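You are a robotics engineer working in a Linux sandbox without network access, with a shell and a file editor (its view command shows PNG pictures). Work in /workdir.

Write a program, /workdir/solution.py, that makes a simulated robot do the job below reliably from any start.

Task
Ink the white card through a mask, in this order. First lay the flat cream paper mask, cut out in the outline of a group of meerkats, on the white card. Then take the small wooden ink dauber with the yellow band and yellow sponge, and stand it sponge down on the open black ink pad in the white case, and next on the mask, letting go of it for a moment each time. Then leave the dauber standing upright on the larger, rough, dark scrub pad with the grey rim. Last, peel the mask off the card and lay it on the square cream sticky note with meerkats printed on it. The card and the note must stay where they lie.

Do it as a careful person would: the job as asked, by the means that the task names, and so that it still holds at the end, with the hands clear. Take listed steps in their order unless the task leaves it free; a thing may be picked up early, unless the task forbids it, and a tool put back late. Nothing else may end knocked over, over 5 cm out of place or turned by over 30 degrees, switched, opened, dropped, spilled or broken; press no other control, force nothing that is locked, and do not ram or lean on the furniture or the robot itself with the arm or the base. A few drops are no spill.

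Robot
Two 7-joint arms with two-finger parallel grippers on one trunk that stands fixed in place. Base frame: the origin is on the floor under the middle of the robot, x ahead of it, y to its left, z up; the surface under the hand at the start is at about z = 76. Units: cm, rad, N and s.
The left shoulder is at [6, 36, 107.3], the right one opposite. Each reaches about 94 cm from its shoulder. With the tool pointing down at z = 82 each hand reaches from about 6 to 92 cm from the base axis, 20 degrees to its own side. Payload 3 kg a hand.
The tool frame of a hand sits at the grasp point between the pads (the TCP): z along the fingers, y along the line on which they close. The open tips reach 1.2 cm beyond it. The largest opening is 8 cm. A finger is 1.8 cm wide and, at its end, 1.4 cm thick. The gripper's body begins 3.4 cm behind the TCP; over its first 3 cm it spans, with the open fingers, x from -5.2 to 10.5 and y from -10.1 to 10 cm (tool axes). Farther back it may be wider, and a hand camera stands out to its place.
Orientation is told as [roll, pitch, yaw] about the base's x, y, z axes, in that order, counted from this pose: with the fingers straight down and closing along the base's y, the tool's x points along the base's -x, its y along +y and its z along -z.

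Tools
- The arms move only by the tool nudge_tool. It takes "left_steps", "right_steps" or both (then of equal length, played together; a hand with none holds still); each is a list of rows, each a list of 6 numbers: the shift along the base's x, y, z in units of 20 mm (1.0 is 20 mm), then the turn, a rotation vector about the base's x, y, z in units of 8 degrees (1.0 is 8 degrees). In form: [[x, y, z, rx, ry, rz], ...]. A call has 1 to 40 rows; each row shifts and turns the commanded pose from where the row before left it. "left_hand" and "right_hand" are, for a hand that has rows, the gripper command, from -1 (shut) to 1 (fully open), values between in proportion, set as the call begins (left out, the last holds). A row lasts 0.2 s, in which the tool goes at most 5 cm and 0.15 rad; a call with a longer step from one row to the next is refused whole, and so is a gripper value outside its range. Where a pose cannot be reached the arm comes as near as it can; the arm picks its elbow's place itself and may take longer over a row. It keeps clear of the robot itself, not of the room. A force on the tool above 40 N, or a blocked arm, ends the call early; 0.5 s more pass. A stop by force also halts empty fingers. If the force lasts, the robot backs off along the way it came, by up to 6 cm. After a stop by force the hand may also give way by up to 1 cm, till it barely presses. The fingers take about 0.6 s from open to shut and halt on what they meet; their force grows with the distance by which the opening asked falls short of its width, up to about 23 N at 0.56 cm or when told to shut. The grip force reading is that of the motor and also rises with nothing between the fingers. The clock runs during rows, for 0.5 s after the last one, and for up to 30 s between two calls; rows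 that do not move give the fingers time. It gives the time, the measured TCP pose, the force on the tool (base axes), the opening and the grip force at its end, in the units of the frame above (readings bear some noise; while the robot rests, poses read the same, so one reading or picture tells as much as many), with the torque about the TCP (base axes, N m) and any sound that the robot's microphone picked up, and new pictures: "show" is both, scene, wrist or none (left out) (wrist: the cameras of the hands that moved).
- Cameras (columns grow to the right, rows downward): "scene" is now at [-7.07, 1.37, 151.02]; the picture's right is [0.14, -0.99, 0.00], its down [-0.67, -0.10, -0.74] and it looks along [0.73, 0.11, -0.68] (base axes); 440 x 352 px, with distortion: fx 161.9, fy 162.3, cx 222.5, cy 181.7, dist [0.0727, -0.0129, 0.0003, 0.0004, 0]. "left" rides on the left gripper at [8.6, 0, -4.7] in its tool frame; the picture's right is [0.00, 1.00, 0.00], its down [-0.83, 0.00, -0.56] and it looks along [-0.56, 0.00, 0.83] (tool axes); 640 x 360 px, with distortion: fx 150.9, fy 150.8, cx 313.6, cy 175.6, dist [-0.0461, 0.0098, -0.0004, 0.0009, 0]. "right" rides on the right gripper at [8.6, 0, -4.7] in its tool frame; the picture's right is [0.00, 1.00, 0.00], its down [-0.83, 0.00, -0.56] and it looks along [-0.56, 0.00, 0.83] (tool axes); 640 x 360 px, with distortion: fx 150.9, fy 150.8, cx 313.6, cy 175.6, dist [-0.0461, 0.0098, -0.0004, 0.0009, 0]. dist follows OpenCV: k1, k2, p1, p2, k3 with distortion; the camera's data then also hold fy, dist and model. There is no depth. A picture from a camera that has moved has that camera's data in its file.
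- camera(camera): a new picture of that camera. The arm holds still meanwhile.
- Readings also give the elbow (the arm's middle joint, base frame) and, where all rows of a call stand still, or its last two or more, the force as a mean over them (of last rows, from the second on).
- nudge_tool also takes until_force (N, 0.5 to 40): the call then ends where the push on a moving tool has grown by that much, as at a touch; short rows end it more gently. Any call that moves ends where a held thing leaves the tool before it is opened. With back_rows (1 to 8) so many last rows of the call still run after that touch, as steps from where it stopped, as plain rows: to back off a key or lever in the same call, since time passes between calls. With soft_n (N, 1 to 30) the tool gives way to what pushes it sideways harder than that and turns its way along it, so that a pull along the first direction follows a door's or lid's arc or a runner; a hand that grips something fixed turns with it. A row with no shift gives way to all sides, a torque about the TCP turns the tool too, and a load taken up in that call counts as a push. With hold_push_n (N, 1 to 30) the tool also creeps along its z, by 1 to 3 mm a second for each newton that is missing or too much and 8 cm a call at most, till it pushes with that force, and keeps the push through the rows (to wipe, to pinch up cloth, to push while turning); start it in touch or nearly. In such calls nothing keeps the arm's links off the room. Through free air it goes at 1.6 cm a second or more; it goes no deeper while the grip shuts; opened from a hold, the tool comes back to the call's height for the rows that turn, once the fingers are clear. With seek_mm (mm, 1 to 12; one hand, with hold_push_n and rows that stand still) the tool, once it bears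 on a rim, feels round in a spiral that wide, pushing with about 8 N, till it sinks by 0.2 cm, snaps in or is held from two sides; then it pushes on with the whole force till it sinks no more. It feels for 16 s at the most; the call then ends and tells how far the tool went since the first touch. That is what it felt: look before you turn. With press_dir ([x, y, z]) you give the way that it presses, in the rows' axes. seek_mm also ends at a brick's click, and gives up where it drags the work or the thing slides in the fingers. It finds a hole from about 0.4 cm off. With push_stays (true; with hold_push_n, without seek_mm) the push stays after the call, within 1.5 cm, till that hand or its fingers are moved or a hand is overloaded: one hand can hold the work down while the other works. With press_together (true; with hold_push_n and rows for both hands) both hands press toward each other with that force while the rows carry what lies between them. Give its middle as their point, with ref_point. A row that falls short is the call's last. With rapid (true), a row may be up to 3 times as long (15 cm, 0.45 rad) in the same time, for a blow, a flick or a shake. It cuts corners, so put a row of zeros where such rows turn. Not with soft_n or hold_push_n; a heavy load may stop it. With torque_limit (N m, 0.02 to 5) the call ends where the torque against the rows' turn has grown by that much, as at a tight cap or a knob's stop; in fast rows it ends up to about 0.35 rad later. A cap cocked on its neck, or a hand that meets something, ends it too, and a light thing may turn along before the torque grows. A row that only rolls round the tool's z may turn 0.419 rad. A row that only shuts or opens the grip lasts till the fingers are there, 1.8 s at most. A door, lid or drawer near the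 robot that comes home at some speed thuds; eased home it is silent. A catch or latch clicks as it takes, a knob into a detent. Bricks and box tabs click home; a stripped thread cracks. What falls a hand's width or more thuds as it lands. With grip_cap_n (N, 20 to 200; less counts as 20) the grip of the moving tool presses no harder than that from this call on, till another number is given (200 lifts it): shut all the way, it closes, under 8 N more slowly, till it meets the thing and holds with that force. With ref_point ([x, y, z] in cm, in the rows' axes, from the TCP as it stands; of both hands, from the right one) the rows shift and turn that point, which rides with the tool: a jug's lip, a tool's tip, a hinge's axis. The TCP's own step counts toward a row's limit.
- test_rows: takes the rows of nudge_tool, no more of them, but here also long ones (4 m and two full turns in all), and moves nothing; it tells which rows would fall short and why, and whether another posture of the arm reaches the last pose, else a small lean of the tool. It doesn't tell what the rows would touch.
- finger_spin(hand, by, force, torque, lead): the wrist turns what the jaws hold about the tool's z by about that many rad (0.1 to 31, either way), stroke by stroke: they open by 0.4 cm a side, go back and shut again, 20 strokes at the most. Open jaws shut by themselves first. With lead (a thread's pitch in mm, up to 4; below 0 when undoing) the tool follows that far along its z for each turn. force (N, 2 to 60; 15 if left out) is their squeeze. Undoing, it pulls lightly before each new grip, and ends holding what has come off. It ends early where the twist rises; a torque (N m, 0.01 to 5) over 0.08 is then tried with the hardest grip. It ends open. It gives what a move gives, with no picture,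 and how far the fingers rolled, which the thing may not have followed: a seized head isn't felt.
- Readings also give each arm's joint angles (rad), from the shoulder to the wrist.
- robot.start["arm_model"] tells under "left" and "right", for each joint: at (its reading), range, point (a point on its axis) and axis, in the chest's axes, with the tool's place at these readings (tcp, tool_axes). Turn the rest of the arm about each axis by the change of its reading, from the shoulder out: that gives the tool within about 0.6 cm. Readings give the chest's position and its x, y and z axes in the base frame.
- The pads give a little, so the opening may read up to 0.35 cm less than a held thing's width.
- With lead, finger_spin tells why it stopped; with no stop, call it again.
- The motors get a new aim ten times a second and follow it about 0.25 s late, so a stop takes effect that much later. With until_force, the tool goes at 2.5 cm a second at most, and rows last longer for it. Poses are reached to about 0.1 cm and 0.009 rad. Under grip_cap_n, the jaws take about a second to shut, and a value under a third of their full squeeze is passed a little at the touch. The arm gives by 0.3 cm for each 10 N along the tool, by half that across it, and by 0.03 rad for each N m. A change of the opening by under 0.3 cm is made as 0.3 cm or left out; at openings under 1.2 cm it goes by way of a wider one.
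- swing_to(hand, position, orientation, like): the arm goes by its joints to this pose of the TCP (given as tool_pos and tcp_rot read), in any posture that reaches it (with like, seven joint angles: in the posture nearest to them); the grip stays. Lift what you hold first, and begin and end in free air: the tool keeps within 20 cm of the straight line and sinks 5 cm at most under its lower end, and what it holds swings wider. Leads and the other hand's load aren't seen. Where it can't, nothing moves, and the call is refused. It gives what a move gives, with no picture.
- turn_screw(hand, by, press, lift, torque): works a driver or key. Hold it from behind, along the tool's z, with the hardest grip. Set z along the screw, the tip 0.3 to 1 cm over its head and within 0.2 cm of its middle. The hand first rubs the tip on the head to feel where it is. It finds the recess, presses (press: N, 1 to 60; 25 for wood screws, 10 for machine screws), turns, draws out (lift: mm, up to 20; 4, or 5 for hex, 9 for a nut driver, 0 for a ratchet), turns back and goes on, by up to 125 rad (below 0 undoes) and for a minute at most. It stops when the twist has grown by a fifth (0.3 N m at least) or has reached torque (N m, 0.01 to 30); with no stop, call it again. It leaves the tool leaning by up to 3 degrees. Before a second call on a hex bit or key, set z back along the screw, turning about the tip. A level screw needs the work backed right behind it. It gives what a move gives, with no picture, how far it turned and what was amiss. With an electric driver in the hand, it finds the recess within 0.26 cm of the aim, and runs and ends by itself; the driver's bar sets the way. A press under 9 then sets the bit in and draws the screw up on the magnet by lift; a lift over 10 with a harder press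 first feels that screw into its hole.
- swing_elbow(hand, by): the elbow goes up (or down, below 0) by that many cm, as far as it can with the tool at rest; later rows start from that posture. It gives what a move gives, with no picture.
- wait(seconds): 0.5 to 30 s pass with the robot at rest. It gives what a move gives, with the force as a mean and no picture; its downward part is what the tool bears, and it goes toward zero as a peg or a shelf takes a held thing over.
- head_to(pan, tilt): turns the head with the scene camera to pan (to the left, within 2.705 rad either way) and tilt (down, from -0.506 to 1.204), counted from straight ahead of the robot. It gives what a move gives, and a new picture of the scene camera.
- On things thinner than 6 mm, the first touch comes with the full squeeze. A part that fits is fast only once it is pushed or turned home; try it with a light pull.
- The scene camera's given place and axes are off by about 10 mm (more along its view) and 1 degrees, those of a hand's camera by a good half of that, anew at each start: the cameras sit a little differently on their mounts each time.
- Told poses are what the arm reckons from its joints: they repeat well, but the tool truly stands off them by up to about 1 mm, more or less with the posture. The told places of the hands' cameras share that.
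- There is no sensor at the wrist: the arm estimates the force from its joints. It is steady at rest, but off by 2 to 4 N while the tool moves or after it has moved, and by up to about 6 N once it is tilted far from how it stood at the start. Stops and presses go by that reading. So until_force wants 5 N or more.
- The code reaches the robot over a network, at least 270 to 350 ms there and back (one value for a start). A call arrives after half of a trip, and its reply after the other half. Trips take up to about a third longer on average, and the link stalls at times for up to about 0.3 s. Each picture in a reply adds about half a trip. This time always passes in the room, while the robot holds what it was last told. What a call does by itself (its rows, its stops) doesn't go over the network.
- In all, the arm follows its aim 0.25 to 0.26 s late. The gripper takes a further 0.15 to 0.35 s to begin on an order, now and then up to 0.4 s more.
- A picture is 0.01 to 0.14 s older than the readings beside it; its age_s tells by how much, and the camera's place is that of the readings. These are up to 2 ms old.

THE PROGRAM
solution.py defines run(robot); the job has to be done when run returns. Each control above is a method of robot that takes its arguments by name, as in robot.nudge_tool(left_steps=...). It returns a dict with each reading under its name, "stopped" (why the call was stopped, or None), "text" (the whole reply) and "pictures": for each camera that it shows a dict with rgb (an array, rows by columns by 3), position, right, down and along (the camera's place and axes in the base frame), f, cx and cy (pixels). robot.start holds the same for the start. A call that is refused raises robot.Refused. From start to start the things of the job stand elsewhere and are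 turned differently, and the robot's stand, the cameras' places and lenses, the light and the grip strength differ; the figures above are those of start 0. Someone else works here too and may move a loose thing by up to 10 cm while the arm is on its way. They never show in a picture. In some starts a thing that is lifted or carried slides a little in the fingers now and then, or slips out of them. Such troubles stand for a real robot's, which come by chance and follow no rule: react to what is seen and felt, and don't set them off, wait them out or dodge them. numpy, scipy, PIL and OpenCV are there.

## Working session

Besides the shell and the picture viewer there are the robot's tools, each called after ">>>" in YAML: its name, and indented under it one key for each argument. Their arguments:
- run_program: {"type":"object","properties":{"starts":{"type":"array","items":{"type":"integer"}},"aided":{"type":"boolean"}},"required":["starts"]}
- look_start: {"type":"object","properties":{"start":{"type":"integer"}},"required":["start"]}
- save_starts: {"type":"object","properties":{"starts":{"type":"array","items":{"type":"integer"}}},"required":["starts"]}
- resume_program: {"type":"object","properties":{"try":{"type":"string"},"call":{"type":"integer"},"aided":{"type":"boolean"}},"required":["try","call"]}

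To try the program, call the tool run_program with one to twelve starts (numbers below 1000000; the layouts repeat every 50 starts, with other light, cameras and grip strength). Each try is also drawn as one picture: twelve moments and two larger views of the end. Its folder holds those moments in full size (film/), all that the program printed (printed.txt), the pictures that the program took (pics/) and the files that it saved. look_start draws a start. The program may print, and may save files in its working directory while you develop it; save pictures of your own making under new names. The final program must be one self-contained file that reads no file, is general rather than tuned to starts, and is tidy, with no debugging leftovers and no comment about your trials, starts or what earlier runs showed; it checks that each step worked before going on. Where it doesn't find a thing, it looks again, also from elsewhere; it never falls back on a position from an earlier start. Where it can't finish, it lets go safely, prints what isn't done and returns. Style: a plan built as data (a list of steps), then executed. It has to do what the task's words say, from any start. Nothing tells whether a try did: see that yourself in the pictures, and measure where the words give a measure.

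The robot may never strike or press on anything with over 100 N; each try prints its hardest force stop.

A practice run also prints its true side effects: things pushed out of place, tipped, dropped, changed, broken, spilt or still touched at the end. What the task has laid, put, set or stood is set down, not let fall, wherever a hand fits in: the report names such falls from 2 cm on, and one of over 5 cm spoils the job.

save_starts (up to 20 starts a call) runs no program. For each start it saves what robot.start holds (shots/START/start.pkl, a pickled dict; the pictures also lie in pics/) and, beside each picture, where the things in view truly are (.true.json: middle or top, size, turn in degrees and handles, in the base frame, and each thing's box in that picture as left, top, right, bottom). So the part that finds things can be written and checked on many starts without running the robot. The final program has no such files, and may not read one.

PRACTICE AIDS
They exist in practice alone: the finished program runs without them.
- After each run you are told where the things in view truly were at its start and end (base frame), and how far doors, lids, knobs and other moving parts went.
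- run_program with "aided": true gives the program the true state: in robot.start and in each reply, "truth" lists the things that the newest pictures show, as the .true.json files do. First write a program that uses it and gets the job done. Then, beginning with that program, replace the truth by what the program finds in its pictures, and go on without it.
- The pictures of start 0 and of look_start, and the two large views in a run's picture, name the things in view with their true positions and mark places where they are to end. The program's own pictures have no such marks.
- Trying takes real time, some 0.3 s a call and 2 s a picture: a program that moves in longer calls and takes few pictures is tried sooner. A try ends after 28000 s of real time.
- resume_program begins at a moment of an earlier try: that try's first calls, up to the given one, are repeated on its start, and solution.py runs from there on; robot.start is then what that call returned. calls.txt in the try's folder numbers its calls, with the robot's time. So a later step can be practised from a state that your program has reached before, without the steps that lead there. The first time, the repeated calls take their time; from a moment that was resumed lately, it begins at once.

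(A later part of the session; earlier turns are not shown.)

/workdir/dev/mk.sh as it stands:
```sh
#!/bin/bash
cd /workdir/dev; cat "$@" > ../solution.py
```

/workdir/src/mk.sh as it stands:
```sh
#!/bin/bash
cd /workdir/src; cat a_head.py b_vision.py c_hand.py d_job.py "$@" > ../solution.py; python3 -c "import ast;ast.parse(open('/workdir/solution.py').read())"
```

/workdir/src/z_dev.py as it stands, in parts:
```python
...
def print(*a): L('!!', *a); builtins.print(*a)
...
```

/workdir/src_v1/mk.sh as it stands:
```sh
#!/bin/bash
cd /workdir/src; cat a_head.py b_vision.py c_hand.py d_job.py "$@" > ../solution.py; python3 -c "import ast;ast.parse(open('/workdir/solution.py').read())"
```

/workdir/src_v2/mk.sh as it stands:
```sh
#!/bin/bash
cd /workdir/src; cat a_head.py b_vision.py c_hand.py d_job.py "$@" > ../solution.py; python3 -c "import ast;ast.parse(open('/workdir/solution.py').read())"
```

```bash
cd /workdir; sed -n 82,104p runs/042_start2/log.txt | cut -c1-110; grep -h 'took' runs/0[34]*/log.txt | cut -c1-45 | awk '{print $4}' | sort | uniq -c; grep -h -B2 ' r26 ' runs/04[12]*/log.txt | grep ' r26 ' | awk '{print $7,$8}' | tr '\n' ';'; cat > dev/j.py <<'E'

def run(robot):
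    def s(t,x): print(t, x['clock'], x['right_tool_pos'], x['right_contact_force'], x['right_moment'], x['right_gripper_width'], x['right_gripper_force'], (x['stopped'] or '')[:30])
    s('0',robot.start)
    for k in range(3): s('wait',robot.wait(seconds=0.5))
    for k in range(4): s('x',robot.nudge_tool(right_steps=[[0.5,0.2,0.1,0,0,0]]*3))
    s('wait',robot.wait(seconds=0.5))
E
cd src; ./mk.sh ../dev/j.py
```

```text
!! lay the mask on the card: the right hand was stopped in row 2 (right hand): the force on the tool passed it
  .64 t126 r2 [56.13,-5.43,84.30] [0.004,0.000,1.567] F[2,-1,-0] w0.00 g36 STOP stopped in row 2 (right hand):
!! lay the mask on the card: the right hand was stopped in row 2 (right hand): the force on the tool passed it
  .65 t127 r3 [57.00,-5.22,83.82] [-0.019,-0.003,1.569] F[2,-0,-0] w0.00 g36 STOP stopped in row 3 (right hand
!! lay the mask on the card: the right hand was stopped in row 3 (right hand): the force on the tool passed it
  .66 t129 r2 [56.63,-5.40,84.42] [-0.010,0.000,1.569] F[-5,-2,-2] w0.00 g36  
  .67 t130 r3 [56.87,-5.39,81.40] [-0.005,0.000,1.562] F[-1,-1,-1] w0.00 g36  
  .68 t132 r5 [56.89,-5.54,79.79] [-0.005,0.000,1.562] F[-0,-1,0] w0.00 g35  
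  .69 t135 r12 [58.41,-5.55,77.54] [-0.004,0.000,1.562] F[-2,-1,1] w0.00 g36  
  .70 t137 r4 [58.40,-5.53,77.58] [-0.005,0.000,1.562] F[-2,-1,1] w0.40 g0  
  .71 t140 r4 [58.40,-5.53,77.58] [-0.005,0.000,1.562] F[-2,-1,1] w1.00 g0  
  .72 t142 r4 [58.40,-5.53,77.58] [-0.005,0.000,1.562] F[-1,-0,1] w3.00 g0  
  .73 t144 r7 [58.34,-5.59,87.24] [-0.005,0.000,1.562] F[-0,-1,-2] w3.00 g0  
  .74 t145 r4 [70.98,3.55,87.85] [0.002,0.000,1.571] F[-0,-2,0] w3.00 g0  
  .75 t146 r1 [70.97,3.57,87.84] [-0.002,0.000,1.571] F[-0,-1,0] w3.00 g0  
#75 spot white card [70.93,0.53,76.33] -2.0 s0.66 T[70.9,0.6,76.3][6
  .76 t149 r4 [56.25,-1.94,87.46] [0.002,0.000,1.578] F[1,0,-0] w3.00 g0  
  .77 t150 r1 [56.28,-1.94,87.41] [0.004,0.002,1.578] F[1,0,-0] w3.00 g0  
#77 spot mask [56.87,-4.88,76.00] -7.8 s0.96 T[56.9,-4.8,76.0][
  .78 t153 r2 [57.51,-5.45,84.21] [0.004,0.002,1.435] F[-0,0,-1] w4.80 g0  
  .79 t154 r3 [57.53,-5.49,80.05] [-0.003,-0.007,1.434] F[1,-0,0] w4.80 g0  
  .80 t156 r2 [57.54,-5.50,80.06] [-0.005,0.000,1.435] F[0,-1,0] w4.80 g0  
  .81 t157 r1 [57.54,-5.49,80.06] [-0.005,0.000,1.435] F[0,-1,0] w4.80 g0  
      7 w0.00
      3 w0.03
      1 w0.06
      3 w0.07
      5 w0.08
      3 w0.09
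      2 w0.10
      7 w0.11
      1 w0.14
w0.08 g23;w0.11 g24;w0.07 g25;w0.11 g25;w0.03 g37;w0.07 g37;w0.00 g26;w0.10 g29;w0.08 g24;w0.11 g24;w0.11 g23;w0.14 g24;w0.00 g36;w0.09 g39;w0.10 g39;w0.09 g22;w0.11 g22;
```

>>> resume_program:
  try: "042_start2"
  call: 62
  aided: true

```text
start 2: the program ran to its end; ended at 135 s after 8 calls; force stops 3, the hardest at 40 N; side effects: mask is still touched; picture: runs/046_start2/film.png
truly, at the start (base frame, cm): flat meerkat mask middle [56.4, -5.0, 76.0], its own corners [[55.0, -1.6, 76.0], [55.0, -8.4, 76.0], [58.9, -6.2, 76.0], [59.1, -5.1, 76.0]], 100% lying open; white stamped card middle [70.9, 0.6, 76.3], its own corners [[65.8, 6.9, 76.3], [65.8, -5.8, 76.3], [76.0, -5.8, 76.3], [76.0, 6.9, 76.3]], 100% lying open; yellow ink dauber middle [59.1, -16.9, 78.5], turned -63.0 degrees; black ink pad middle [84.3, -21.2, 77.7], turned -84.0 degrees; stamp scrub pad middle [44.5, 29.2, 76.7], turned 24.0 degrees; stamped sticky note middle [68.8, -14.3, 76.5], its own corners [[65.0, -10.5, 76.3], [65.0, -18.1, 76.3], [72.6, -18.0, 76.8], [72.5, -10.4, 76.8]], 100% lying open; cream card middle [66.5, -51.0, 76.0], its own corners [[62.5, -46.0, 76.0], [63.1, -56.4, 76.0], [70.5, -56.0, 76.0], [69.9, -45.6, 76.0]], 100% lying open; meerkat stamp middle [84.1, 4.4, 78.3], turned -87.0 degrees; blue cap middle [86.0, 38.0, 77.6], turned -90.0 degrees; large acrylic block middle [84.8, 3.9, 77.1], turned -86.0 degrees; blue ink cube middle [86.0, 38.0, 76.8], turned -90.0 degrees; lid of the red ink pad middle [79.7, -50.0, 77.7], turned to -0.0 degrees (shut 0.0, open 170.0); red cap middle [84.0, 45.0, 77.6], turned -90.0 degrees; red ink pad middle [80.0, -50.0, 76.7], turned -90.0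 degrees; red ink cube middle [84.0, 45.0, 76.8], turned -90.0 degrees; ink pad lid middle [84.3, -21.2, 76.7], turned -84.0 degrees
truly, at the end (base frame, cm): flat meerkat mask middle [58.8, -2.8, 82.2], its own corners [[57.9, 0.8, 81.6], [57.2, -6.0, 81.6], [59.9, -4.1, 83.7], [59.9, -3.0, 83.7]], 100% lying open; white stamped card middle [70.9, 0.6, 76.3], its own corners [[65.8, 6.9, 76.3], [65.8, -5.8, 76.3], [76.0, -5.8, 76.3], [76.0, 6.9, 76.3]], 100% lying open; yellow ink dauber middle [50.0, -21.9, 78.5], turned -63.0 degrees; black ink pad middle [84.3, -21.2, 77.7], turned -84.0 degrees; stamp scrub pad middle [44.5, 29.2, 76.7], turned 24.0 degrees; stamped sticky note middle [68.8, -14.3, 76.5], its own corners [[65.0, -10.5, 76.3], [65.0, -18.1, 76.3], [72.6, -18.0, 76.8], [72.5, -10.4, 76.8]], 100% lying open; grid paper pad middle [76.7, -7.1, 76.1], turned -90.0 degrees; meerkat stamp middle [84.1, 4.4, 78.3], turned -87.0 degrees; large acrylic block middle [84.8, 3.9, 77.1], turned -86.0 degrees; ink pad lid middle [84.3, -21.2, 76.7], turned -84.0 degrees; disc magnet middle [66.3, 58.6, 77.4], turned -90.0 degrees; disc magnet middle [69.0, 58.6, 77.4], turned -90.0 degrees; long acrylic block middle [103.0, 1.0, 76.8], turned -87.0 degrees
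truly, parts that move: lid of the red ink pad turns from 0 (shut) to 170 (open) degrees: -0 at the start, -0 to -0 on the way, -0 at the end
0 122.7 [54.63, -5.51, 84.24] [0.0, -0.3, -0.4] [-0.12, 0.03, -0.06] 0.0 35.5 
wait 124.0 [54.64, -5.49, 84.16] [-0.2, -0.2, -0.3] [-0.13, 0.05, 0.0] 0.0 34.7 
wait 125.4 [54.62, -5.49, 84.16] [-0.2, -0.4, -0.2] [-0.11, 0.05, 0.0] 0.0 35.3 
wait 126.8 [54.62, -5.49, 84.16] [-0.2, -0.1, -0.2] [-0.14, 0.05, 0.0] 0.0 35.3 
x 128.3 [54.63, -5.47, 84.02] [0.2, -0.2, -0.4] [-0.11, -0.1, 0.01] 0.0 35.4 stopped in row 3 (right hand):
x 130.2 [57.09, -4.34, 84.29] [4.7, 0.5, -3.6] [-0.11, -0.22, 0.04] 0.0 36.6 stopped in row 3 (right hand):
x 132.3 [57.04, -4.34, 84.03] [0.3, -1.7, -0.8] [0.16, 0.09, -0.03] 0.0 36.1 stopped in row 3 (right hand):
x 133.8 [59.95, -3.24, 84.86] [-0.1, -1.1, 2.0] [-0.08, 0.02, -0.01] 0.0 36.0 
wait 135.1 [59.94, -3.24, 84.86] [0.0, -1.2, 2.1] [-0.06, 0.03, -0.01] 0.0 35.7
```

```bash
cd /workdir; cat > dev/j.py <<'E'

def run(robot):
    def s(t,x): print(t, x['clock'], x['right_tool_pos'], x['right_contact_force'], x['right_gripper_width'], x['right_gripper_force'], (x['stopped'] or '')[:30])
    Z=[[0]*6]*4
    s('cap',robot.nudge_tool(right_steps=Z,grip_cap_n=20))
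    for k in (1,1,-1,-1): s('x',robot.nudge_tool(right_steps=[[k*1.0,k*0.4,k*0.1,0,0,0]]*3))
    s('cap',robot.nudge_tool(right_steps=Z,grip_cap_n=200))
    for k in (1,-1): s('x',robot.nudge_tool(right_steps=[[k*1.0,k*0.4,k*0.1,0,0,0]]*3))
    s('cap',robot.nudge_tool(right_steps=Z,grip_cap_n=20,right_hand=-1))
    for k in (1,-1): s('x',robot.nudge_tool(right_steps=[[k*1.0,k*0.4,k*0.1,0,0,0]]*3))
E
cd src; ./mk.sh ../dev/j.py
```

```text
(no output)
```

>>> resume_program:
  try: "042_start2"
  call: 62
  aided: true

```text
start 2: the program ran to its end; ended at 139 s after 11 calls; force stops 4, the hardest at 40 N; side effects: mask is still touched; picture: runs/047_start2/film.png
truly, at the start (base frame, cm): flat meerkat mask middle [56.4, -5.0, 76.0], its own corners [[55.0, -1.6, 76.0], [55.0, -8.4, 76.0], [58.9, -6.2, 76.0], [59.1, -5.1, 76.0]], 100% lying open; white stamped card middle [70.9, 0.6, 76.3], its own corners [[65.8, 6.9, 76.3], [65.8, -5.8, 76.3], [76.0, -5.8, 76.3], [76.0, 6.9, 76.3]], 100% lying open; yellow ink dauber middle [59.1, -16.9, 78.5], turned -63.0 degrees; black ink pad middle [84.3, -21.2, 77.7], turned -84.0 degrees; stamp scrub pad middle [44.5, 29.2, 76.7], turned 24.0 degrees; stamped sticky note middle [68.8, -14.3, 76.5], its own corners [[65.0, -10.5, 76.3], [65.0, -18.1, 76.3], [72.6, -18.0, 76.8], [72.5, -10.4, 76.8]], 100% lying open; cream card middle [66.5, -51.0, 76.0], its own corners [[62.5, -46.0, 76.0], [63.1, -56.4, 76.0], [70.5, -56.0, 76.0], [69.9, -45.6, 76.0]], 100% lying open; meerkat stamp middle [84.1, 4.4, 78.3], turned -87.0 degrees; blue cap middle [86.0, 38.0, 77.6], turned -90.0 degrees; large acrylic block middle [84.8, 3.9, 77.1], turned -86.0 degrees; blue ink cube middle [86.0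, 38.0, 76.8], turned -90.0 degrees; lid of the red ink pad middle [79.7, -50.0, 77.7], turned to -0.0 degrees (shut 0.0, open 170.0); red cap middle [84.0, 45.0, 77.6], turned -90.0 degrees; red ink pad middle [80.0, -50.0, 76.7], turned -90.0 degrees; red ink cube middle [84.0, 45.0, 76.8], turned -90.0 degrees; ink pad lid middle [84.3, -21.2, 76.7], turned -84.0 degrees
truly, at the end (base frame, cm): flat meerkat mask middle [61.9, -1.5, 82.3], its own corners [[61.1, 2.0, 81.8], [60.4, -4.7, 81.7], [63.1, -2.9, 83.8], [63.1, -1.8, 83.8]], 100% lying open; white stamped card middle [70.9, 0.6, 76.3], its own corners [[65.8, 6.9, 76.3], [65.8, -5.8, 76.3], [76.0, -5.8, 76.3], [76.0, 6.9, 76.3]], 100% lying open; yellow ink dauber middle [50.0, -21.9, 78.5], turned -63.0 degrees; black ink pad middle [84.3, -21.2, 77.7], turned -84.0 degrees; stamp scrub pad middle [44.5, 29.2, 76.7], turned 24.0 degrees; stamped sticky note middle [68.8, -14.3, 76.5], its own corners [[65.0, -10.5, 76.3], [65.0, -18.1, 76.3], [72.6, -18.0, 76.8], [72.5, -10.4, 76.8]], 100% lying open; grid paper pad middle [76.7, -7.1, 76.1], turned -90.0 degrees; meerkat stamp middle [84.1, 4.4, 78.3], turned -87.0 degrees; large acrylic block middle [84.8, 3.9, 77.1], turned -86.0 degrees; ink pad lid middle [84.3, -21.2, 76.7], turned -84.0 degrees; disc magnet middle [66.3, 58.6, 77.4], turned -90.0 degrees; long acrylic block middle [103.0, 1.0, 76.8], turned -87.0 degrees; small acrylic block middle [102.0, 15.0, 76.8], turned -95.0 degrees
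truly, parts that move: lid of the red ink pad turns from 0 (shut) to 170 (open) degrees: -0 at the start, -0 to -0 on the way, -0 at the end
cap 124.3 [54.63, -5.49, 84.16] [-1.8, -0.4, -0.8] 0.0 35.5 
x 125.9 [60.65, -3.04, 84.78] [-0.5, -0.8, -1.4] 0.0 34.8 
x 127.3 [62.86, -2.16, 84.93] [-0.7, -0.5, -0.3] 0.0 35.3 stopped in row 3 (right hand):
x 128.7 [60.68, -3.04, 84.76] [-0.2, -0.8, -0.3] 0.0 35.2 stopped in row 3 (right hand):
x 130.2 [54.71, -5.48, 84.11] [-0.4, -0.9, -0.7] 0.0 35.4 
cap 131.8 [54.71, -5.45, 84.11] [-0.5, -0.8, -0.7] 0.0 35.8 
x 133.3 [60.72, -3.05, 84.71] [0.0, -1.2, 0.5] 0.0 35.0 
x 134.6 [58.94, -3.73, 84.49] [-1.7, -0.6, 0.9] 0.0 35.1 stopped in row 3 (right hand):
cap 136.3 [58.93, -3.74, 84.48] [-1.5, -0.7, 1.1] 0.0 35.9 
x 137.7 [64.83, -1.31, 85.16] [-1.3, -0.9, 0.0] 0.0 36.5 
x 139.1 [63.07, -2.1, 84.92] [-1.3, -1.8, -1.1] 0.0 35.5 stopped in row 3 (right hand):
```

```bash
cd /workdir/src; ls; cat mk.sh; cat a_head.py; wc -l *.py
```

```text
a_head.py
b_vision.py
c_hand.py
d_job.py
mk.sh
z_dev.py
#!/bin/bash
cd /workdir/src; cat a_head.py b_vision.py c_hand.py d_job.py "$@" > ../solution.py; python3 -c "import ast;ast.parse(open('/workdir/solution.py').read())"
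"""Ink a card through a paper mask with a two-armed robot.

Lengths are in cm, angles in rad, all in the robot's base frame. Things are found with the hand
cameras, whose mounts are first corrected against the fingertips. The mask is handled by its
faces only: a fingertip turns up the tall meerkat's head, and that tab is pinched.
"""
import contextlib
import math
from dataclasses import dataclass, replace

import cv2
import numpy as np
from scipy import ndimage, optimize
from scipy.spatial.transform import Rotation

TABLE = 76.0
PAPER = TABLE + 0.33            # top of the card and the note, which lie on the grid pad
FINGER_TIP = 1.18               # how far the fingertips reach beyond the tool's centre point
CRUISE = TABLE + 8.2            # hand height at which even a held thing clears the others
# Distances from the shoulder's axis with the fingers down: the least, an easy one, the most.
CRAMPED, ROOMY, REACH = 29.0, 35.0, 79.0
UP = np.array([0.0, 0.0, 1.0])
FINGERS_DOWN = np.diag([-1.0, 1.0, -1.0])

# The mask's outline about its middle; x runs from the straight base to the tall meerkat's head.
MASK_OUTLINE = np.array([
    (-1.4, -3.38), (-0.9, -3.33), (-0.39, -2.82), (0.6, -2.61), (0.78, -2.4), (0.81, -1.95),
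    (0.63, -1.8), (0.24, -1.95), (-0.57, -1.83), (-0.6, -1.44), (-0.21, -1.0), (0.51, -0.87),
    (1.29, -1.14), (1.68, -0.84), (2.04, -0.84), (2.55, -1.05), (2.8, -0.45), (2.67, -0.09),
    (2.4, -0.14), (1.41, 0.09), (1.23, 0.27), (1.23, 0.84), (0.72, 0.84), (0.42, 1.02),
    (0.27, 1.32), (0.24, 1.8), (0.57, 2.28), (0.45, 2.97), (0.21, 3.03), (-0.15, 2.61),
    (-0.48, 2.55), (-0.66, 3.09), (-0.96, 3.39), (-1.4, 3.34)])
MASK_BASE, HEAD_TIP, HEAD_Y = -1.4, 2.75, -0.5
INK_SPOT = (0.0, -0.35)         # on the mask, with the sponge's rim reaching through to the card
CARD_SPOT = (-0.7, -1.2)        # on the card, leaving the other hand room to hold its corner
CARD_CORNER = (5.0, 5.9)
NOTE_FLAT = -1.1                # the middle of the note's flat part; its far end curls up

# The dauber from its sponge up: height, radius and yellowness.
DAUBER_PROFILE = np.array([
    (0.0, 0.9, 1.0), (0.1, 0.97, 1.0), (0.62, 0.97, 1.0), (0.68, 1.02, 0.5), (1.1, 1.0, 0.5),
    (1.6, 0.6, 0.5), (2.8, 0.58, 0.5), (3.95, 0.87, 0.5), (4.0, 0.89, 1.0), (4.6, 0.86, 1.0),
    (4.65, 0.8, 0.5), (5.0, 0.45, 0.5)])
DAUBER_MIDDLE, DAUBER_BAND, DAUBER_RADIUS = 2.5, 4.3, 0.95
DAUBER_GRIP = 4.0               # height of the grasp above the sponge


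@dataclass(frozen=True)
class Patch:
    """A rectangle that stands out from its surroundings in one layer of a picture."""
    name: str
    size: tuple
    z: float
    layer: str
    contrast: float


CARD = Patch("white card", (10.2, 12.7), PAPER, "light", 0.045)
NOTE = Patch("sticky note", (7.6, 7.6), PAPER, "blue", -0.055)
INK_PAD = Patch("ink pad", (9.0, 6.5), TABLE + 2.6, "light", -1.0)
SCRUB_PAD = Patch("scrub pad", (14.0, 9.5), TABLE + 1.4, "light", -0.8)
PATCHES = {patch.name: patch for patch in (CARD, NOTE, INK_PAD, SCRUB_PAD)}
MASK, DAUBER, SPARE_SPOT = "mask", "dauber", "spare spot"


class Setback(Exception):
    """An attempt did not work out; the step may be tried again."""


class Slip(Setback):
    """What a hand held has left its fingers, about over `point`."""

    def __init__(self, thing, point):
        super().__init__(f"the {thing} slipped out of the fingers")
        self.thing, self.point = thing, point


def turn(angle):
    return Rotation.from_euler("z", angle).as_matrix()


def wrap(angle, middle=0.0, period=2 * math.pi):
    return (angle - middle + period / 2) % period - period / 2 + middle


@dataclass
class Place:
    """Where a thing lies or stands, and how well the picture bore that out."""
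    at: np.ndarray
    heading: float = 0.0
    score: float = 1.0
    fallen: bool = False

    def point(self, x, y, z=0.0):
        """Base-frame points from coordinates in the thing's own frame."""
        return self.at + np.stack(np.broadcast_arrays(x, y, z), -1) @ turn(self.heading).T

    def own(self, point):
        return (np.asarray(point) - self.at) @ turn(self.heading)

    def distance(self, other):
        return float(np.linalg.norm(self.at[:2] - other.at[:2]))


  104 a_head.py
  282 b_vision.py
  137 c_hand.py
  400 d_job.py
   51 z_dev.py
  974 total
```

```bash
cd /workdir/src; cat c_hand.py
```

```text
# ---------------------------------------------------------------- moving

def facing(yaw, lean=0.0):
    """The tool with its fingers down, turned by `yaw` and leaning over to its camera's side."""
    return turn(yaw) @ FINGERS_DOWN @ Rotation.from_euler("y", -lean).as_matrix()


class Hand:
    """One arm with its gripper and its camera."""

    def __init__(self, robot, side):
        self.robot, self.side, self.reply = robot, side, robot.start
        self.outward = 1 if side == "left" else -1
        self.yaw = -self.outward * math.pi / 2      # at work the camera looks in from outside
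        self.mount = self.wood = self.view = self.load = None

    @property
    def at(self):
        return np.array(self.reply[self.side + "_tool_pos"], float)

    @property
    def tool(self):
        angles = self.reply[self.side + "_tcp_rot"]
        return Rotation.from_euler("xyz", angles).as_matrix() @ FINGERS_DOWN

    @property
    def opening(self):
        return float(self.reply[self.side + "_gripper_width"])

    def yaw_of(self, tool):
        """A tool's yaw, counted within the one full turn that the wrist allows."""
        return wrap(math.atan2(-tool[0, 1], tool[1, 1]), -self.outward * math.pi / 3)

    def look(self):
        self.play([np.zeros(3)], show="wrist")
        picture = self.reply["pictures"][self.side]
        self.view = View(picture, self.at, self.tool, self.opening, self.mount)
        return self.view

    def bearing(self, point):
        """A point's distance and direction from the shoulder's axis."""
        x, y = point[0] - 6.0, point[1] - 36.0 * self.outward
        return math.hypot(x, y), math.atan2(y, x)

    def within_reach(self, point, least=0.0):
        """The nearest point that is neither too far from the shoulder nor nearer than `least`."""
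        distance, direction = self.bearing(point)
        return point + (np.clip(distance, least, REACH) - distance) * turn(direction)[:, 0]

    def stance(self, point, lean=0.0):
        """The tool for work at a point; near the shoulder a lean puts the wrist beyond it."""
        distance, direction = self.bearing(point)
        return facing(direction if distance < ROOMY else -self.yaw, lean) if lean else facing(self.yaw)

    def play(self, shifts, spin=(0, 0, 0), opening=None, **options):
        """Run one row for each shift, sharing out the rotation vector `spin` among them."""
        share = np.asarray(spin) / len(shifts) / math.radians(8)
        options[self.side + "_steps"] = [[*map(float, np.asarray(shift) / 2), *map(float, share)]
                                         for shift in shifts]
        if opening is not None:
            options[self.side + "_hand"] = opening / 4 - 1
        try:
            self.reply = self.robot.nudge_tool(**options)
        except self.robot.Refused as refusal:
            raise Setback(f"a move was refused: {refusal}") from refusal
        stop = self.reply["stopped"] or ""
        if self.load and "left the tool" in stop or self.load == DAUBER and self.opening < 0.8:
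            thing, self.load = self.load, None
            raise Slip(thing, np.append(self.at[:2], TABLE))
        if stop and "until_force" not in options:
            raise Setback(f"the {self.side} hand was {stop}")

    def is_at(self, point, tool, within):
        askew = Rotation.from_matrix(tool @ self.tool.T).magnitude()
        return np.linalg.norm(point - self.at) < within and askew < 0.1

    def move(self, to, tool=None, opening=None, pace=4.0, within=0.3):
        """Go straight to a pose, at most `pace` cm a row; tells whether the hand got there."""
        tool = self.tool if tool is None else tool
        for share in (1.0, 0.7, 0.7):
            shift = share * (to - self.at)
            spin = share * Rotation.from_matrix(tool @ self.tool.T).as_rotvec()
            rows = math.ceil(max(np.linalg.norm(shift) / pace, np.linalg.norm(spin) / 0.13, 2))
            rows = min(rows, 40)
            self.play([shift / rows] * rows, spin, opening)
            if self.is_at(to, tool, within):
                return True
        return False

    def rise(self, height):
        if self.at[2] < height - 0.3:
            self.move(np.append(self.at[:2], height), pace=1.5, within=1.0)

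    def travel(self, to, tool, opening=None):
        """Go to a pose over the top of everything on the table, turning only where the arm has
        room for it; tells whether the hand got there."""
        self.rise(CRUISE)
        over = np.append(to[:2], max(to[2], CRUISE))
        start, end = self.within_reach(self.at, ROOMY), self.within_reach(over, ROOMY)
        first, last = self.yaw_of(self.tool), self.yaw_of(tool)
        shares = np.linspace(0, 1, math.ceil(abs(last - first) / 2.0) + 1)[1:-1]
        turning = [(start + share * (end - start), facing(first + share * (last - first)))
                   for share in shares]
        for point, pose in [(start, self.tool), *turning, (end, tool), (over, tool)]:
            if not self.is_at(point, pose, 1.0):
                self.move(point, pose, opening, 2.5 if self.load else 4.0, within=1.0)
        return self.is_at(over, tool, 1.0) and (
            to[2] >= CRUISE or self.move(to, tool, opening, pace=1.5))

    def arrive(self, to, tool, opening=None):
        if not self.travel(to, tool, opening):
            raise Setback(f"the {self.side} hand does not reach {np.round(to, 1)}")

    def grip(self, *openings):
        for opening in openings:
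            self.play([np.zeros(3)] * 4, opening=opening)

    def release(self, *openings):
        self.load = None
        self.grip(*openings)

    def touch(self, depth, ease=0.0):
        """Sink until something is felt, then ease off upward."""
        self.play([-0.125 * UP] * math.ceil(depth / 0.125) + [np.zeros(3)] * 2, until_force=5)
        if not self.reply["stopped"]:
            raise Setback(f"the {self.side} hand felt nothing under it")
        if ease:
            self.play([ease / 2 * UP] * 2)

    def look_from(self, point, yaw):
        self.travel(self.within_reach(np.array(point, float), CRAMPED), facing(yaw))
        return self.look()

    def park(self):
        self.travel(np.array([42, 38 * self.outward, 100]), facing(0))
```

```bash
cd /workdir/src; cat d_job.py
```

```text
# ---------------------------------------------------------------- the job

# Close looks at a thing: how far beyond it, to its side and above it the hand stands.
FLAT_LOOKS = ((3, 0, 11.5), (3, 3, 10), (2, -3, 12), (4, 5, 13), (3, 0, 9))
DAUBER_LOOKS = ((0, 0, 8.5), (4, 2, 10), (1, -3, 11))
# Where a hand searches: x, y counted outward, z and the camera's quarter turns inward.
OVERVIEW = ((62, 16, 100, 0), (38, 22, 100, 0), (34, 2, 96, 0), (36, 26, 94, 2), (50, 38, 98, 0),
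            (74, 20, 94, 0), (60, -12, 96, 0), (36, 48, 94, 1))
LOW_SWEEP = tuple((x, y, 91, 1) for x in (62, 48, 74) for y in (4, 16, -10, 28))
LEAN = 0.35                     # toward the camera, as far as that still clears the low things
BACK_LEAN = -0.7                # the other way, for work that is close to the shoulder


def mask_contrast(z):
    """The cream mask is bluer than the table's wood and less blue than paper."""
    return 0.2 if z < PAPER - 0.1 else -0.08


class Job:
    def __init__(self, robot):
        self.hands = {side: Hand(robot, side) for side in ("left", "right")}
        self.hand = self.helper = self.grasp = None
        self.seen = {}

    def use(self, side):
        """Work with this hand from now on, with the other out of its way."""
        if self.hand is not self.hands[side]:
            self.helper = self.hands["left" if side == "right" else "right"]
            self.helper.park()
            self.hand = self.hands[side]
        if self.hand.mount is None:
            self.calibrate()

    def calibrate(self):
        """Find the camera's true mount from the fingertips, and the colour of the wood."""
        hand, mounts = self.hand, []
        for x, y, z in ((32, 12, 88), (38, 28, 88), (40, 0, 87), (38, 42, 90)):
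            hand.travel(np.array([x, y * hand.outward, z]), facing(0))
            for opening in (8.0, 6.0, 4.0):
                hand.grip(opening)
                mounts += [mount for mount in [find_mount(hand.look())] if mount is not None]
            agreeing = [mount for mount in mounts
                        if np.linalg.norm((mount - np.median(mounts, 0))[:3]) < 0.15]
            if len(agreeing) >= 3:
                hand.mount = np.mean(agreeing, 0)
                hand.wood = float(np.median(hand.view.layers["yellow"][:130]))
                return
        raise Setback(f"the {hand.side} camera does not show its fingertips clearly")

    # ------------------------------------------------------------ finding things

    def lies_on(self, point, patch, margin):
        """Whether a point is at least `margin` inside a patch, as that was last seen."""
        return (patch.name in self.seen and
                all(np.abs(self.seen[patch.name].own(point)[:2]) < np.array(patch.size) / 2 - margin))

    def ground(self, point):
        """The height of what lies under a point."""
        under = [patch.z for patch in PATCHES.values() if self.lies_on(point, patch, 0)]
        return max(under, default=TABLE)

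    def spot(self, name, view, around, radius):
        """The thing's place in this view, if it shows there well enough."""
        if name == MASK:
            places = [find_mask(view, z, mask_contrast(z), around, radius) for z in (TABLE, PAPER)]
            places, enough = [p for p in places if not self.lies_on(p.at, NOTE, 0)], 0.8
        elif name == DAUBER:
            places, enough = [find_dauber(view, self.hand.wood, self.ground, around, radius)], 0.82
        else:
            places, enough = [find_patch(view, PATCHES[name], around, radius)], 0.47
        return max((p for p in places if p.score >= enough), key=score_of, default=None)

    def inspect(self, name, guess):
        """Look closely where the thing is thought to be, following it if it is near by."""
        hand = self.hand
        looks = list(DAUBER_LOOKS if name == DAUBER else FLAT_LOOKS)
        for _ in range(len(looks) + 2):
            beyond, aside, above = looks[0]
            stand = Place(guess.at, hand.yaw).point(beyond, aside * hand.outward, above)
            place = self.spot(name, hand.look_from(stand, hand.yaw), guess.at, 14)
            if place is None:
                looks.pop(0)
                if not looks:
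                    break
            elif place.distance(guess) < 2.5:
                self.seen[name] = place
                return place
            guess = place or guess
        return None

    def guesses(self, name):
        """Places worth a close look: where the thing was last, then what a search turns up."""
        hand = self.hand
        if name in self.seen:
            yield self.seen[name]
        for x, y, z, quarters in LOW_SWEEP if name in (CARD.name, NOTE.name) else OVERVIEW:
            view = hand.look_from((x, y * hand.outward, z), quarters * hand.yaw)
            place = self.spot(name, view, hand.at, 1.2 * (z - TABLE) + 5)
            if place:
                yield place

    def locate(self, name):
        for guess in self.guesses(name):
            place = self.inspect(name, guess)
            if place:
                return place
        raise Setback(f"the {name} is not to be seen")

    # ------------------------------------------------------------ the dauber

    def in_the_way(self, place):
        """Whether the hand would hit a dauber at this place when it handles the mask."""
        x, y = self.seen[MASK].own(place.at)[:2]
        return -12.5 < x < 15 and -13.5 < y < 11.5

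    def spare_spot(self):
        """A bare piece of table near the dauber, within easy reach and out of the way."""
        hand = self.hand
        spots = [Place(np.array([x, y * hand.outward, TABLE]))
                 for x in (32, 38, 44, 50) for y in range(-14, 41, 6)]
        for spot in sorted(spots, key=self.seen[DAUBER].distance):
            if self.in_the_way(spot) or self.ground(spot.at) > TABLE or hand.bearing(spot.at)[0] < 38:
                continue
            view = hand.look_from(Place(spot.at, hand.yaw).point(3, 0, 11.5), hand.yaw)
            values, seen = view.sample("yellow", spot.point(*lattice(3.4, 3.4, 0.2)))
            if seen.all() and np.abs(ndimage.uniform_filter(values, 5) - hand.wood).max() < 0.09:
                return spot
        raise Setback("there is no free spot for the dauber")

    def back_lean(self, *places):
        """The lean with which the hand can work at all these places."""
        return BACK_LEAN * any(self.hand.bearing(place.at)[0] < CRAMPED for place in places)

    def hold(self, lean, height):
        """Note how the dauber is held: by the hand's lean and height when it is to be put down."""
        self.hand.load, self.grasp = DAUBER, (lean, height)

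    def set_down(self, foot, leeway=0.8):
        """Lower the dauber till it bears, `leeway` below its foot at the most, and draw back."""
        hand, (lean, height) = self.hand, self.grasp
        tool = hand.stance(foot, lean)
        hand.arrive(foot + (height + 1.6) * UP, tool)
        hand.touch(1.6 + leeway, ease=0.1)
        hand.release(hand.opening + 0.8, min(hand.opening + 3.2, 8.0))
        self.seen[DAUBER] = Place(foot)
        hand.move(hand.at - 3.0 * tool[:, 2], pace=1.0)
        hand.rise(foot[2] + 8.5)

    def straddle(self, point, tool, opening):
        """Lower the open fingers round a fallen dauber; tells whether they got down beside it."""
        hand = self.hand
        if not hand.travel(point + 4.4 * UP, tool, opening):
            return False
        hand.touch(3.6, ease=0.2)
        return hand.at[2] < point[2] + 2.55

    def free_dauber(self):
        """Move a dauber that has fallen in an awkward place, by its waist or by its ends."""
        hand, spot = self.hand, self.spare_spot()
        for quarter, opening in ((0, 3.2), (1, 6.6)):
            dauber = self.locate(DAUBER)
            lean = self.back_lean(dauber)
            easy = hand.yaw_of(hand.stance(dauber.at, lean))
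            tool = facing(wrap(dauber.heading + quarter * math.pi / 2, easy, math.pi), lean)
            if self.straddle(dauber.at, tool, opening):
                hand.grip(0.0)
                self.hold(lean, hand.at[2] - dauber.at[2])
                self.set_down(spot.at)
                return self.locate(DAUBER)
        raise Setback("the fingers do not get round the dauber")

    def take_fallen_dauber(self, dauber):
        """Grip the band from a lean; the sponge's end, should that be met instead, is thicker."""
        hand = self.hand
        for heading in (dauber.heading, dauber.heading + math.pi):
            band = Place(dauber.at, heading).point(DAUBER_BAND - DAUBER_MIDDLE + 0.25, 0)
            if not self.straddle(band, facing(heading + math.pi, LEAN), 3.6):
                break
            hand.grip(2.6, 0.0)
            if 1.4 < hand.opening < 1.93:
                self.hold(LEAN - math.pi / 2, DAUBER_BAND + 0.3)
                return True
            hand.grip(3.6)
        return False

    def take_dauber(self, goal):
        """Grip the dauber in such a way that it can be stood at the goal."""
        hand, dauber = self.hand, self.locate(DAUBER)
        if dauber.fallen:
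            if not (self.take_fallen_dauber(dauber) or self.take_fallen_dauber(self.free_dauber())):
                raise Setback("the fingers do not get hold of the fallen dauber")
            return
        lean = self.back_lean(dauber, goal)
        tool = hand.stance(dauber.at, lean)
        hand.arrive(dauber.at + 7.0 * UP, tool, 5.0)
        hand.grip(5.0)
        hand.move(dauber.at + DAUBER_GRIP * UP, tool, pace=0.75)
        hand.grip(2.6, 0.0)
        if not 1.0 < hand.opening < 2.4:
            hand.grip(5.0)
            raise Setback("the fingers missed the dauber")
        self.hold(lean, DAUBER_GRIP)

    def stand_dauber(self, side, target):
        """Stand the dauber on a thing, let go of it and see that it stands there."""
        self.use(side)
        goal = self.spare_spot() if target == SPARE_SPOT else self.locate(target)
        foot = self.hand.within_reach(goal.point(*INK_SPOT) if target == MASK else goal.at)
        self.take_dauber(goal)
        self.set_down(foot)
        dauber = self.locate(DAUBER)
        if target in PATCHES:
            self.locate(target)
            placed = self.lies_on(dauber.at, PATCHES[target], 1.5)
        else:
            placed = dauber.distance(Place(foot)) < 0.9
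        if dauber.fallen or not placed:
            raise Setback(f"the dauber does not stand on the {target}")

    # ------------------------------------------------------------ the mask

    @staticmethod
    def across(heading, dip=0.0):
        """The tool with its fingers closing along a heading; `dip` lowers the finger ahead."""
        return Rotation.from_rotvec(dip * turn(heading)[:, 1]).as_matrix() @ facing(heading + math.pi / 2)

    def hover(self, mask):
        """The mask's exact place and its head's reach, from between the open fingers."""
        hand, contrast = self.hand, mask_contrast(mask.at[2])
        hand.move(mask.point(0.75, HEAD_Y, 4.0), self.across(mask.heading), 4.8, pace=1.5)
        view = hand.look()
        exact = fit_mask(view, contrast, mask)
        if exact.score < 0.8 or exact.distance(mask) > 1.5:
            raise Setback("the mask is not where it was seen")
        self.seen[MASK] = exact
        return exact, head_reach(view, contrast, exact)

    def raise_tab(self, mask, bite):
        """Catch the head's edge with the far fingertip and sweep it up and back."""
        hand = self.hand
        start = mask.point(HEAD_TIP + 0.4 - hand.opening / 2, HEAD_Y, FINGER_TIP + 0.55)
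        hand.move(start, self.across(mask.heading, 0.008), pace=1.0, within=0.15)
        hand.touch(1.5)
        run_up = mask.own(hand.at)[0] + hand.opening / 2 - HEAD_TIP + bite
        sweep = [(-run_up / 4, 0, 0)] * 4 + [(-0.08, 0, 0.05)] * 2 + [(-0.07, 0, 0.07)] * 4
        floor = hand.at[2]
        hand.play(np.array(sweep) @ turn(mask.heading).T)
        hand.play(np.array([(0.15, 0, 0)] * 2 + [(0, 0, 0.5)] * 2) @ turn(mask.heading).T)
        return floor

    def peel(self, mask, reach, height):
        """Pinch the tab by its faces and peel the mask back over its base."""
        hand, tool = self.hand, self.across(mask.heading)
        tab = mask.point(reach - 0.1, HEAD_Y)
        hand.move(np.append(tab[:2], height + 1.0), tool, opening=1.4, pace=1.0)
        hand.grip(1.4)
        hand.move(np.append(tab[:2], height), tool, pace=0.3, within=0.09)
        hand.grip(0.9, 0.5, 0.1)
        hand.load = MASK
        pull = [(-0.07, 0, 0.1)] * 6 + [(-0.2, 0, 0.27)] * 12 + [(-0.1, 0, 0.3)] * 8
        hand.play(np.array(pull) @ turn(mask.heading).T)

    @contextlib.contextmanager
    def card_held_down(self):
        """Press the card's corner down with a finger of the other hand, which leans far back."""
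        hand, helper, card = self.hand, self.helper, self.locate(CARD.name)
        aside = card.point(-3, 9 * hand.outward, 8.5)
        hand.travel(aside, hand.tool)
        try:
            near_finger_low = Rotation.from_euler("y", -0.04).as_matrix()
            helper.arrive(card.point(*CARD_CORNER, 2.5), near_finger_low @ facing(-helper.yaw, -0.83), 1.2)
            helper.touch(1.8)
            helper.play([np.zeros(3)] * 6, hold_push_n=6, push_stays=True, press_dir=[0, 0, -1])
            yield
        finally:
            try:
                hand.move(aside, pace=2.0, within=1.0)
            finally:
                helper.park()

    def take_mask(self):
        hand, mask = self.hand, self.locate(MASK)
        floor = mask.at[2] + FINGER_TIP + 0.05
        with self.card_held_down() if self.lies_on(mask.at, CARD, -3) else contextlib.nullcontext():
            hand.travel(mask.point(0.75, HEAD_Y, 4.0), self.across(mask.heading), 4.8)
            for bite, gap in ((0.12, 0.17), (0.2, 0.12), (0.05, 0.07), (0.3, 0.17), (0.15, 0.02)):
                mask, reach = self.hover(mask)
                if reach > HEAD_TIP - 0.25:
                    floor = self.raise_tab(mask, bite)
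                    mask, reach = self.hover(mask)
                if reach <= HEAD_TIP - 0.25:
                    self.peel(mask, reach, floor + gap)
                    if fit_mask(hand.look(), mask_contrast(mask.at[2]), mask).score < 0.75:
                        return
                    hand.load = None
        raise Setback("the mask does not come up")

    def put_mask(self, goal):
        """Set the hanging mask's base down and swing the tab about it to just over the paper."""
        hand = self.hand
        angles, lengths = np.radians(np.linspace(53, 7.5, 13)), np.linspace(3.28, 3.48, 13)
        arc = goal.point(MASK_BASE + lengths * np.cos(angles), HEAD_Y,
                         FINGER_TIP + lengths * np.sin(angles))
        hand.arrive(arc[0] + 1.5 * UP, self.across(goal.heading))
        hand.move(arc[0], pace=0.4, within=0.25)
        hand.play(np.diff(arc, axis=0))
        hand.release(0.4, 1.0, 3.0)
        self.seen[MASK] = goal

    def smooth_tab(self, mask):
        """Stroke the tab flat with the near finger and press it down."""
        hand = self.hand
        hand.move(mask.point(HEAD_TIP + hand.opening / 2, HEAD_Y, FINGER_TIP + 0.4),
                  self.across(mask.heading, -0.02), pace=0.3)
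        hand.touch(1.0)

    def make_room(self, side):
        """Stand the dauber aside if it is in the way at the mask."""
        self.use(side)
        self.locate(MASK)
        if self.in_the_way(self.locate(DAUBER)):
            self.stand_dauber(side, SPARE_SPOT)

    def mask_to_card(self, side):
        self.use(side)
        self.locate(CARD.name)
        self.take_mask()
        card = self.locate(CARD.name)
        self.put_mask(Place(card.point(*CARD_SPOT), card.heading))
        if not self.lies_on(self.locate(MASK).at, CARD, 3.0):
            raise Setback("the mask does not lie on the card")

    def mask_to_note(self, side):
        self.use(side)
        note = self.locate(NOTE.name)
        bare = shading(self.hand.view, Place(note.point(NOTE_FLAT, 0), note.heading))
        self.take_mask()
        note = self.locate(NOTE.name)
        goal = Place(note.point(NOTE_FLAT, 0), note.heading)
        self.put_mask(goal)
        self.smooth_tab(goal)
        self.locate(NOTE.name)
        self.blot = (shading(self.hand.view, goal) - bare).max()
        if self.blot < 0.1:
            raise Setback("the mask does not lie on the note")

    def let_go(self):
        """Set down what a hand still holds, and bring the hand up."""
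        hand = self.hand
        if hand is None:
            return
        if hand.load == MASK:
            self.put_mask(self.seen[MASK])
        elif hand.load == DAUBER:
            self.set_down(self.seen[DAUBER].at, leeway=3.0)
        hand.rise(CRUISE + 3)


@dataclass(frozen=True)
class Step:
    text: str
    action: object
    arguments: tuple = ()
    attempts: int = 4


PLAN = [
    Step("make room round the mask", Job.make_room, ("right",)),
    Step("lay the mask on the card", Job.mask_to_card, ("right",)),
    Step("stand the dauber on the ink pad", Job.stand_dauber, ("right", INK_PAD.name)),
    Step("stand the dauber on the mask", Job.stand_dauber, ("right", MASK)),
    Step("leave the dauber on the scrub pad", Job.stand_dauber, ("left", SCRUB_PAD.name)),
    Step("lay the mask on the sticky note", Job.mask_to_note, ("right",)),
]


def carry_out(job, step):
    for _ in range(step.attempts):
        try:
            job.let_go()
            step.action(job, *step.arguments)
            return True
        except Setback as setback:
            print(f"{step.text}: {setback}")
            if isinstance(setback, Slip):
                job.seen[setback.thing] = Place(setback.point)
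    with contextlib.suppress(Setback):
        job.let_go()
    return False


def run(robot):
    job = Job(robot)
    for number, step in enumerate(PLAN):
        if not carry_out(job, step):
            print("Not done:", "; ".join(left.text for left in PLAN[number:]))
            break
    for hand in job.hands.values():
        with contextlib.suppress(Setback):
            hand.park()
```

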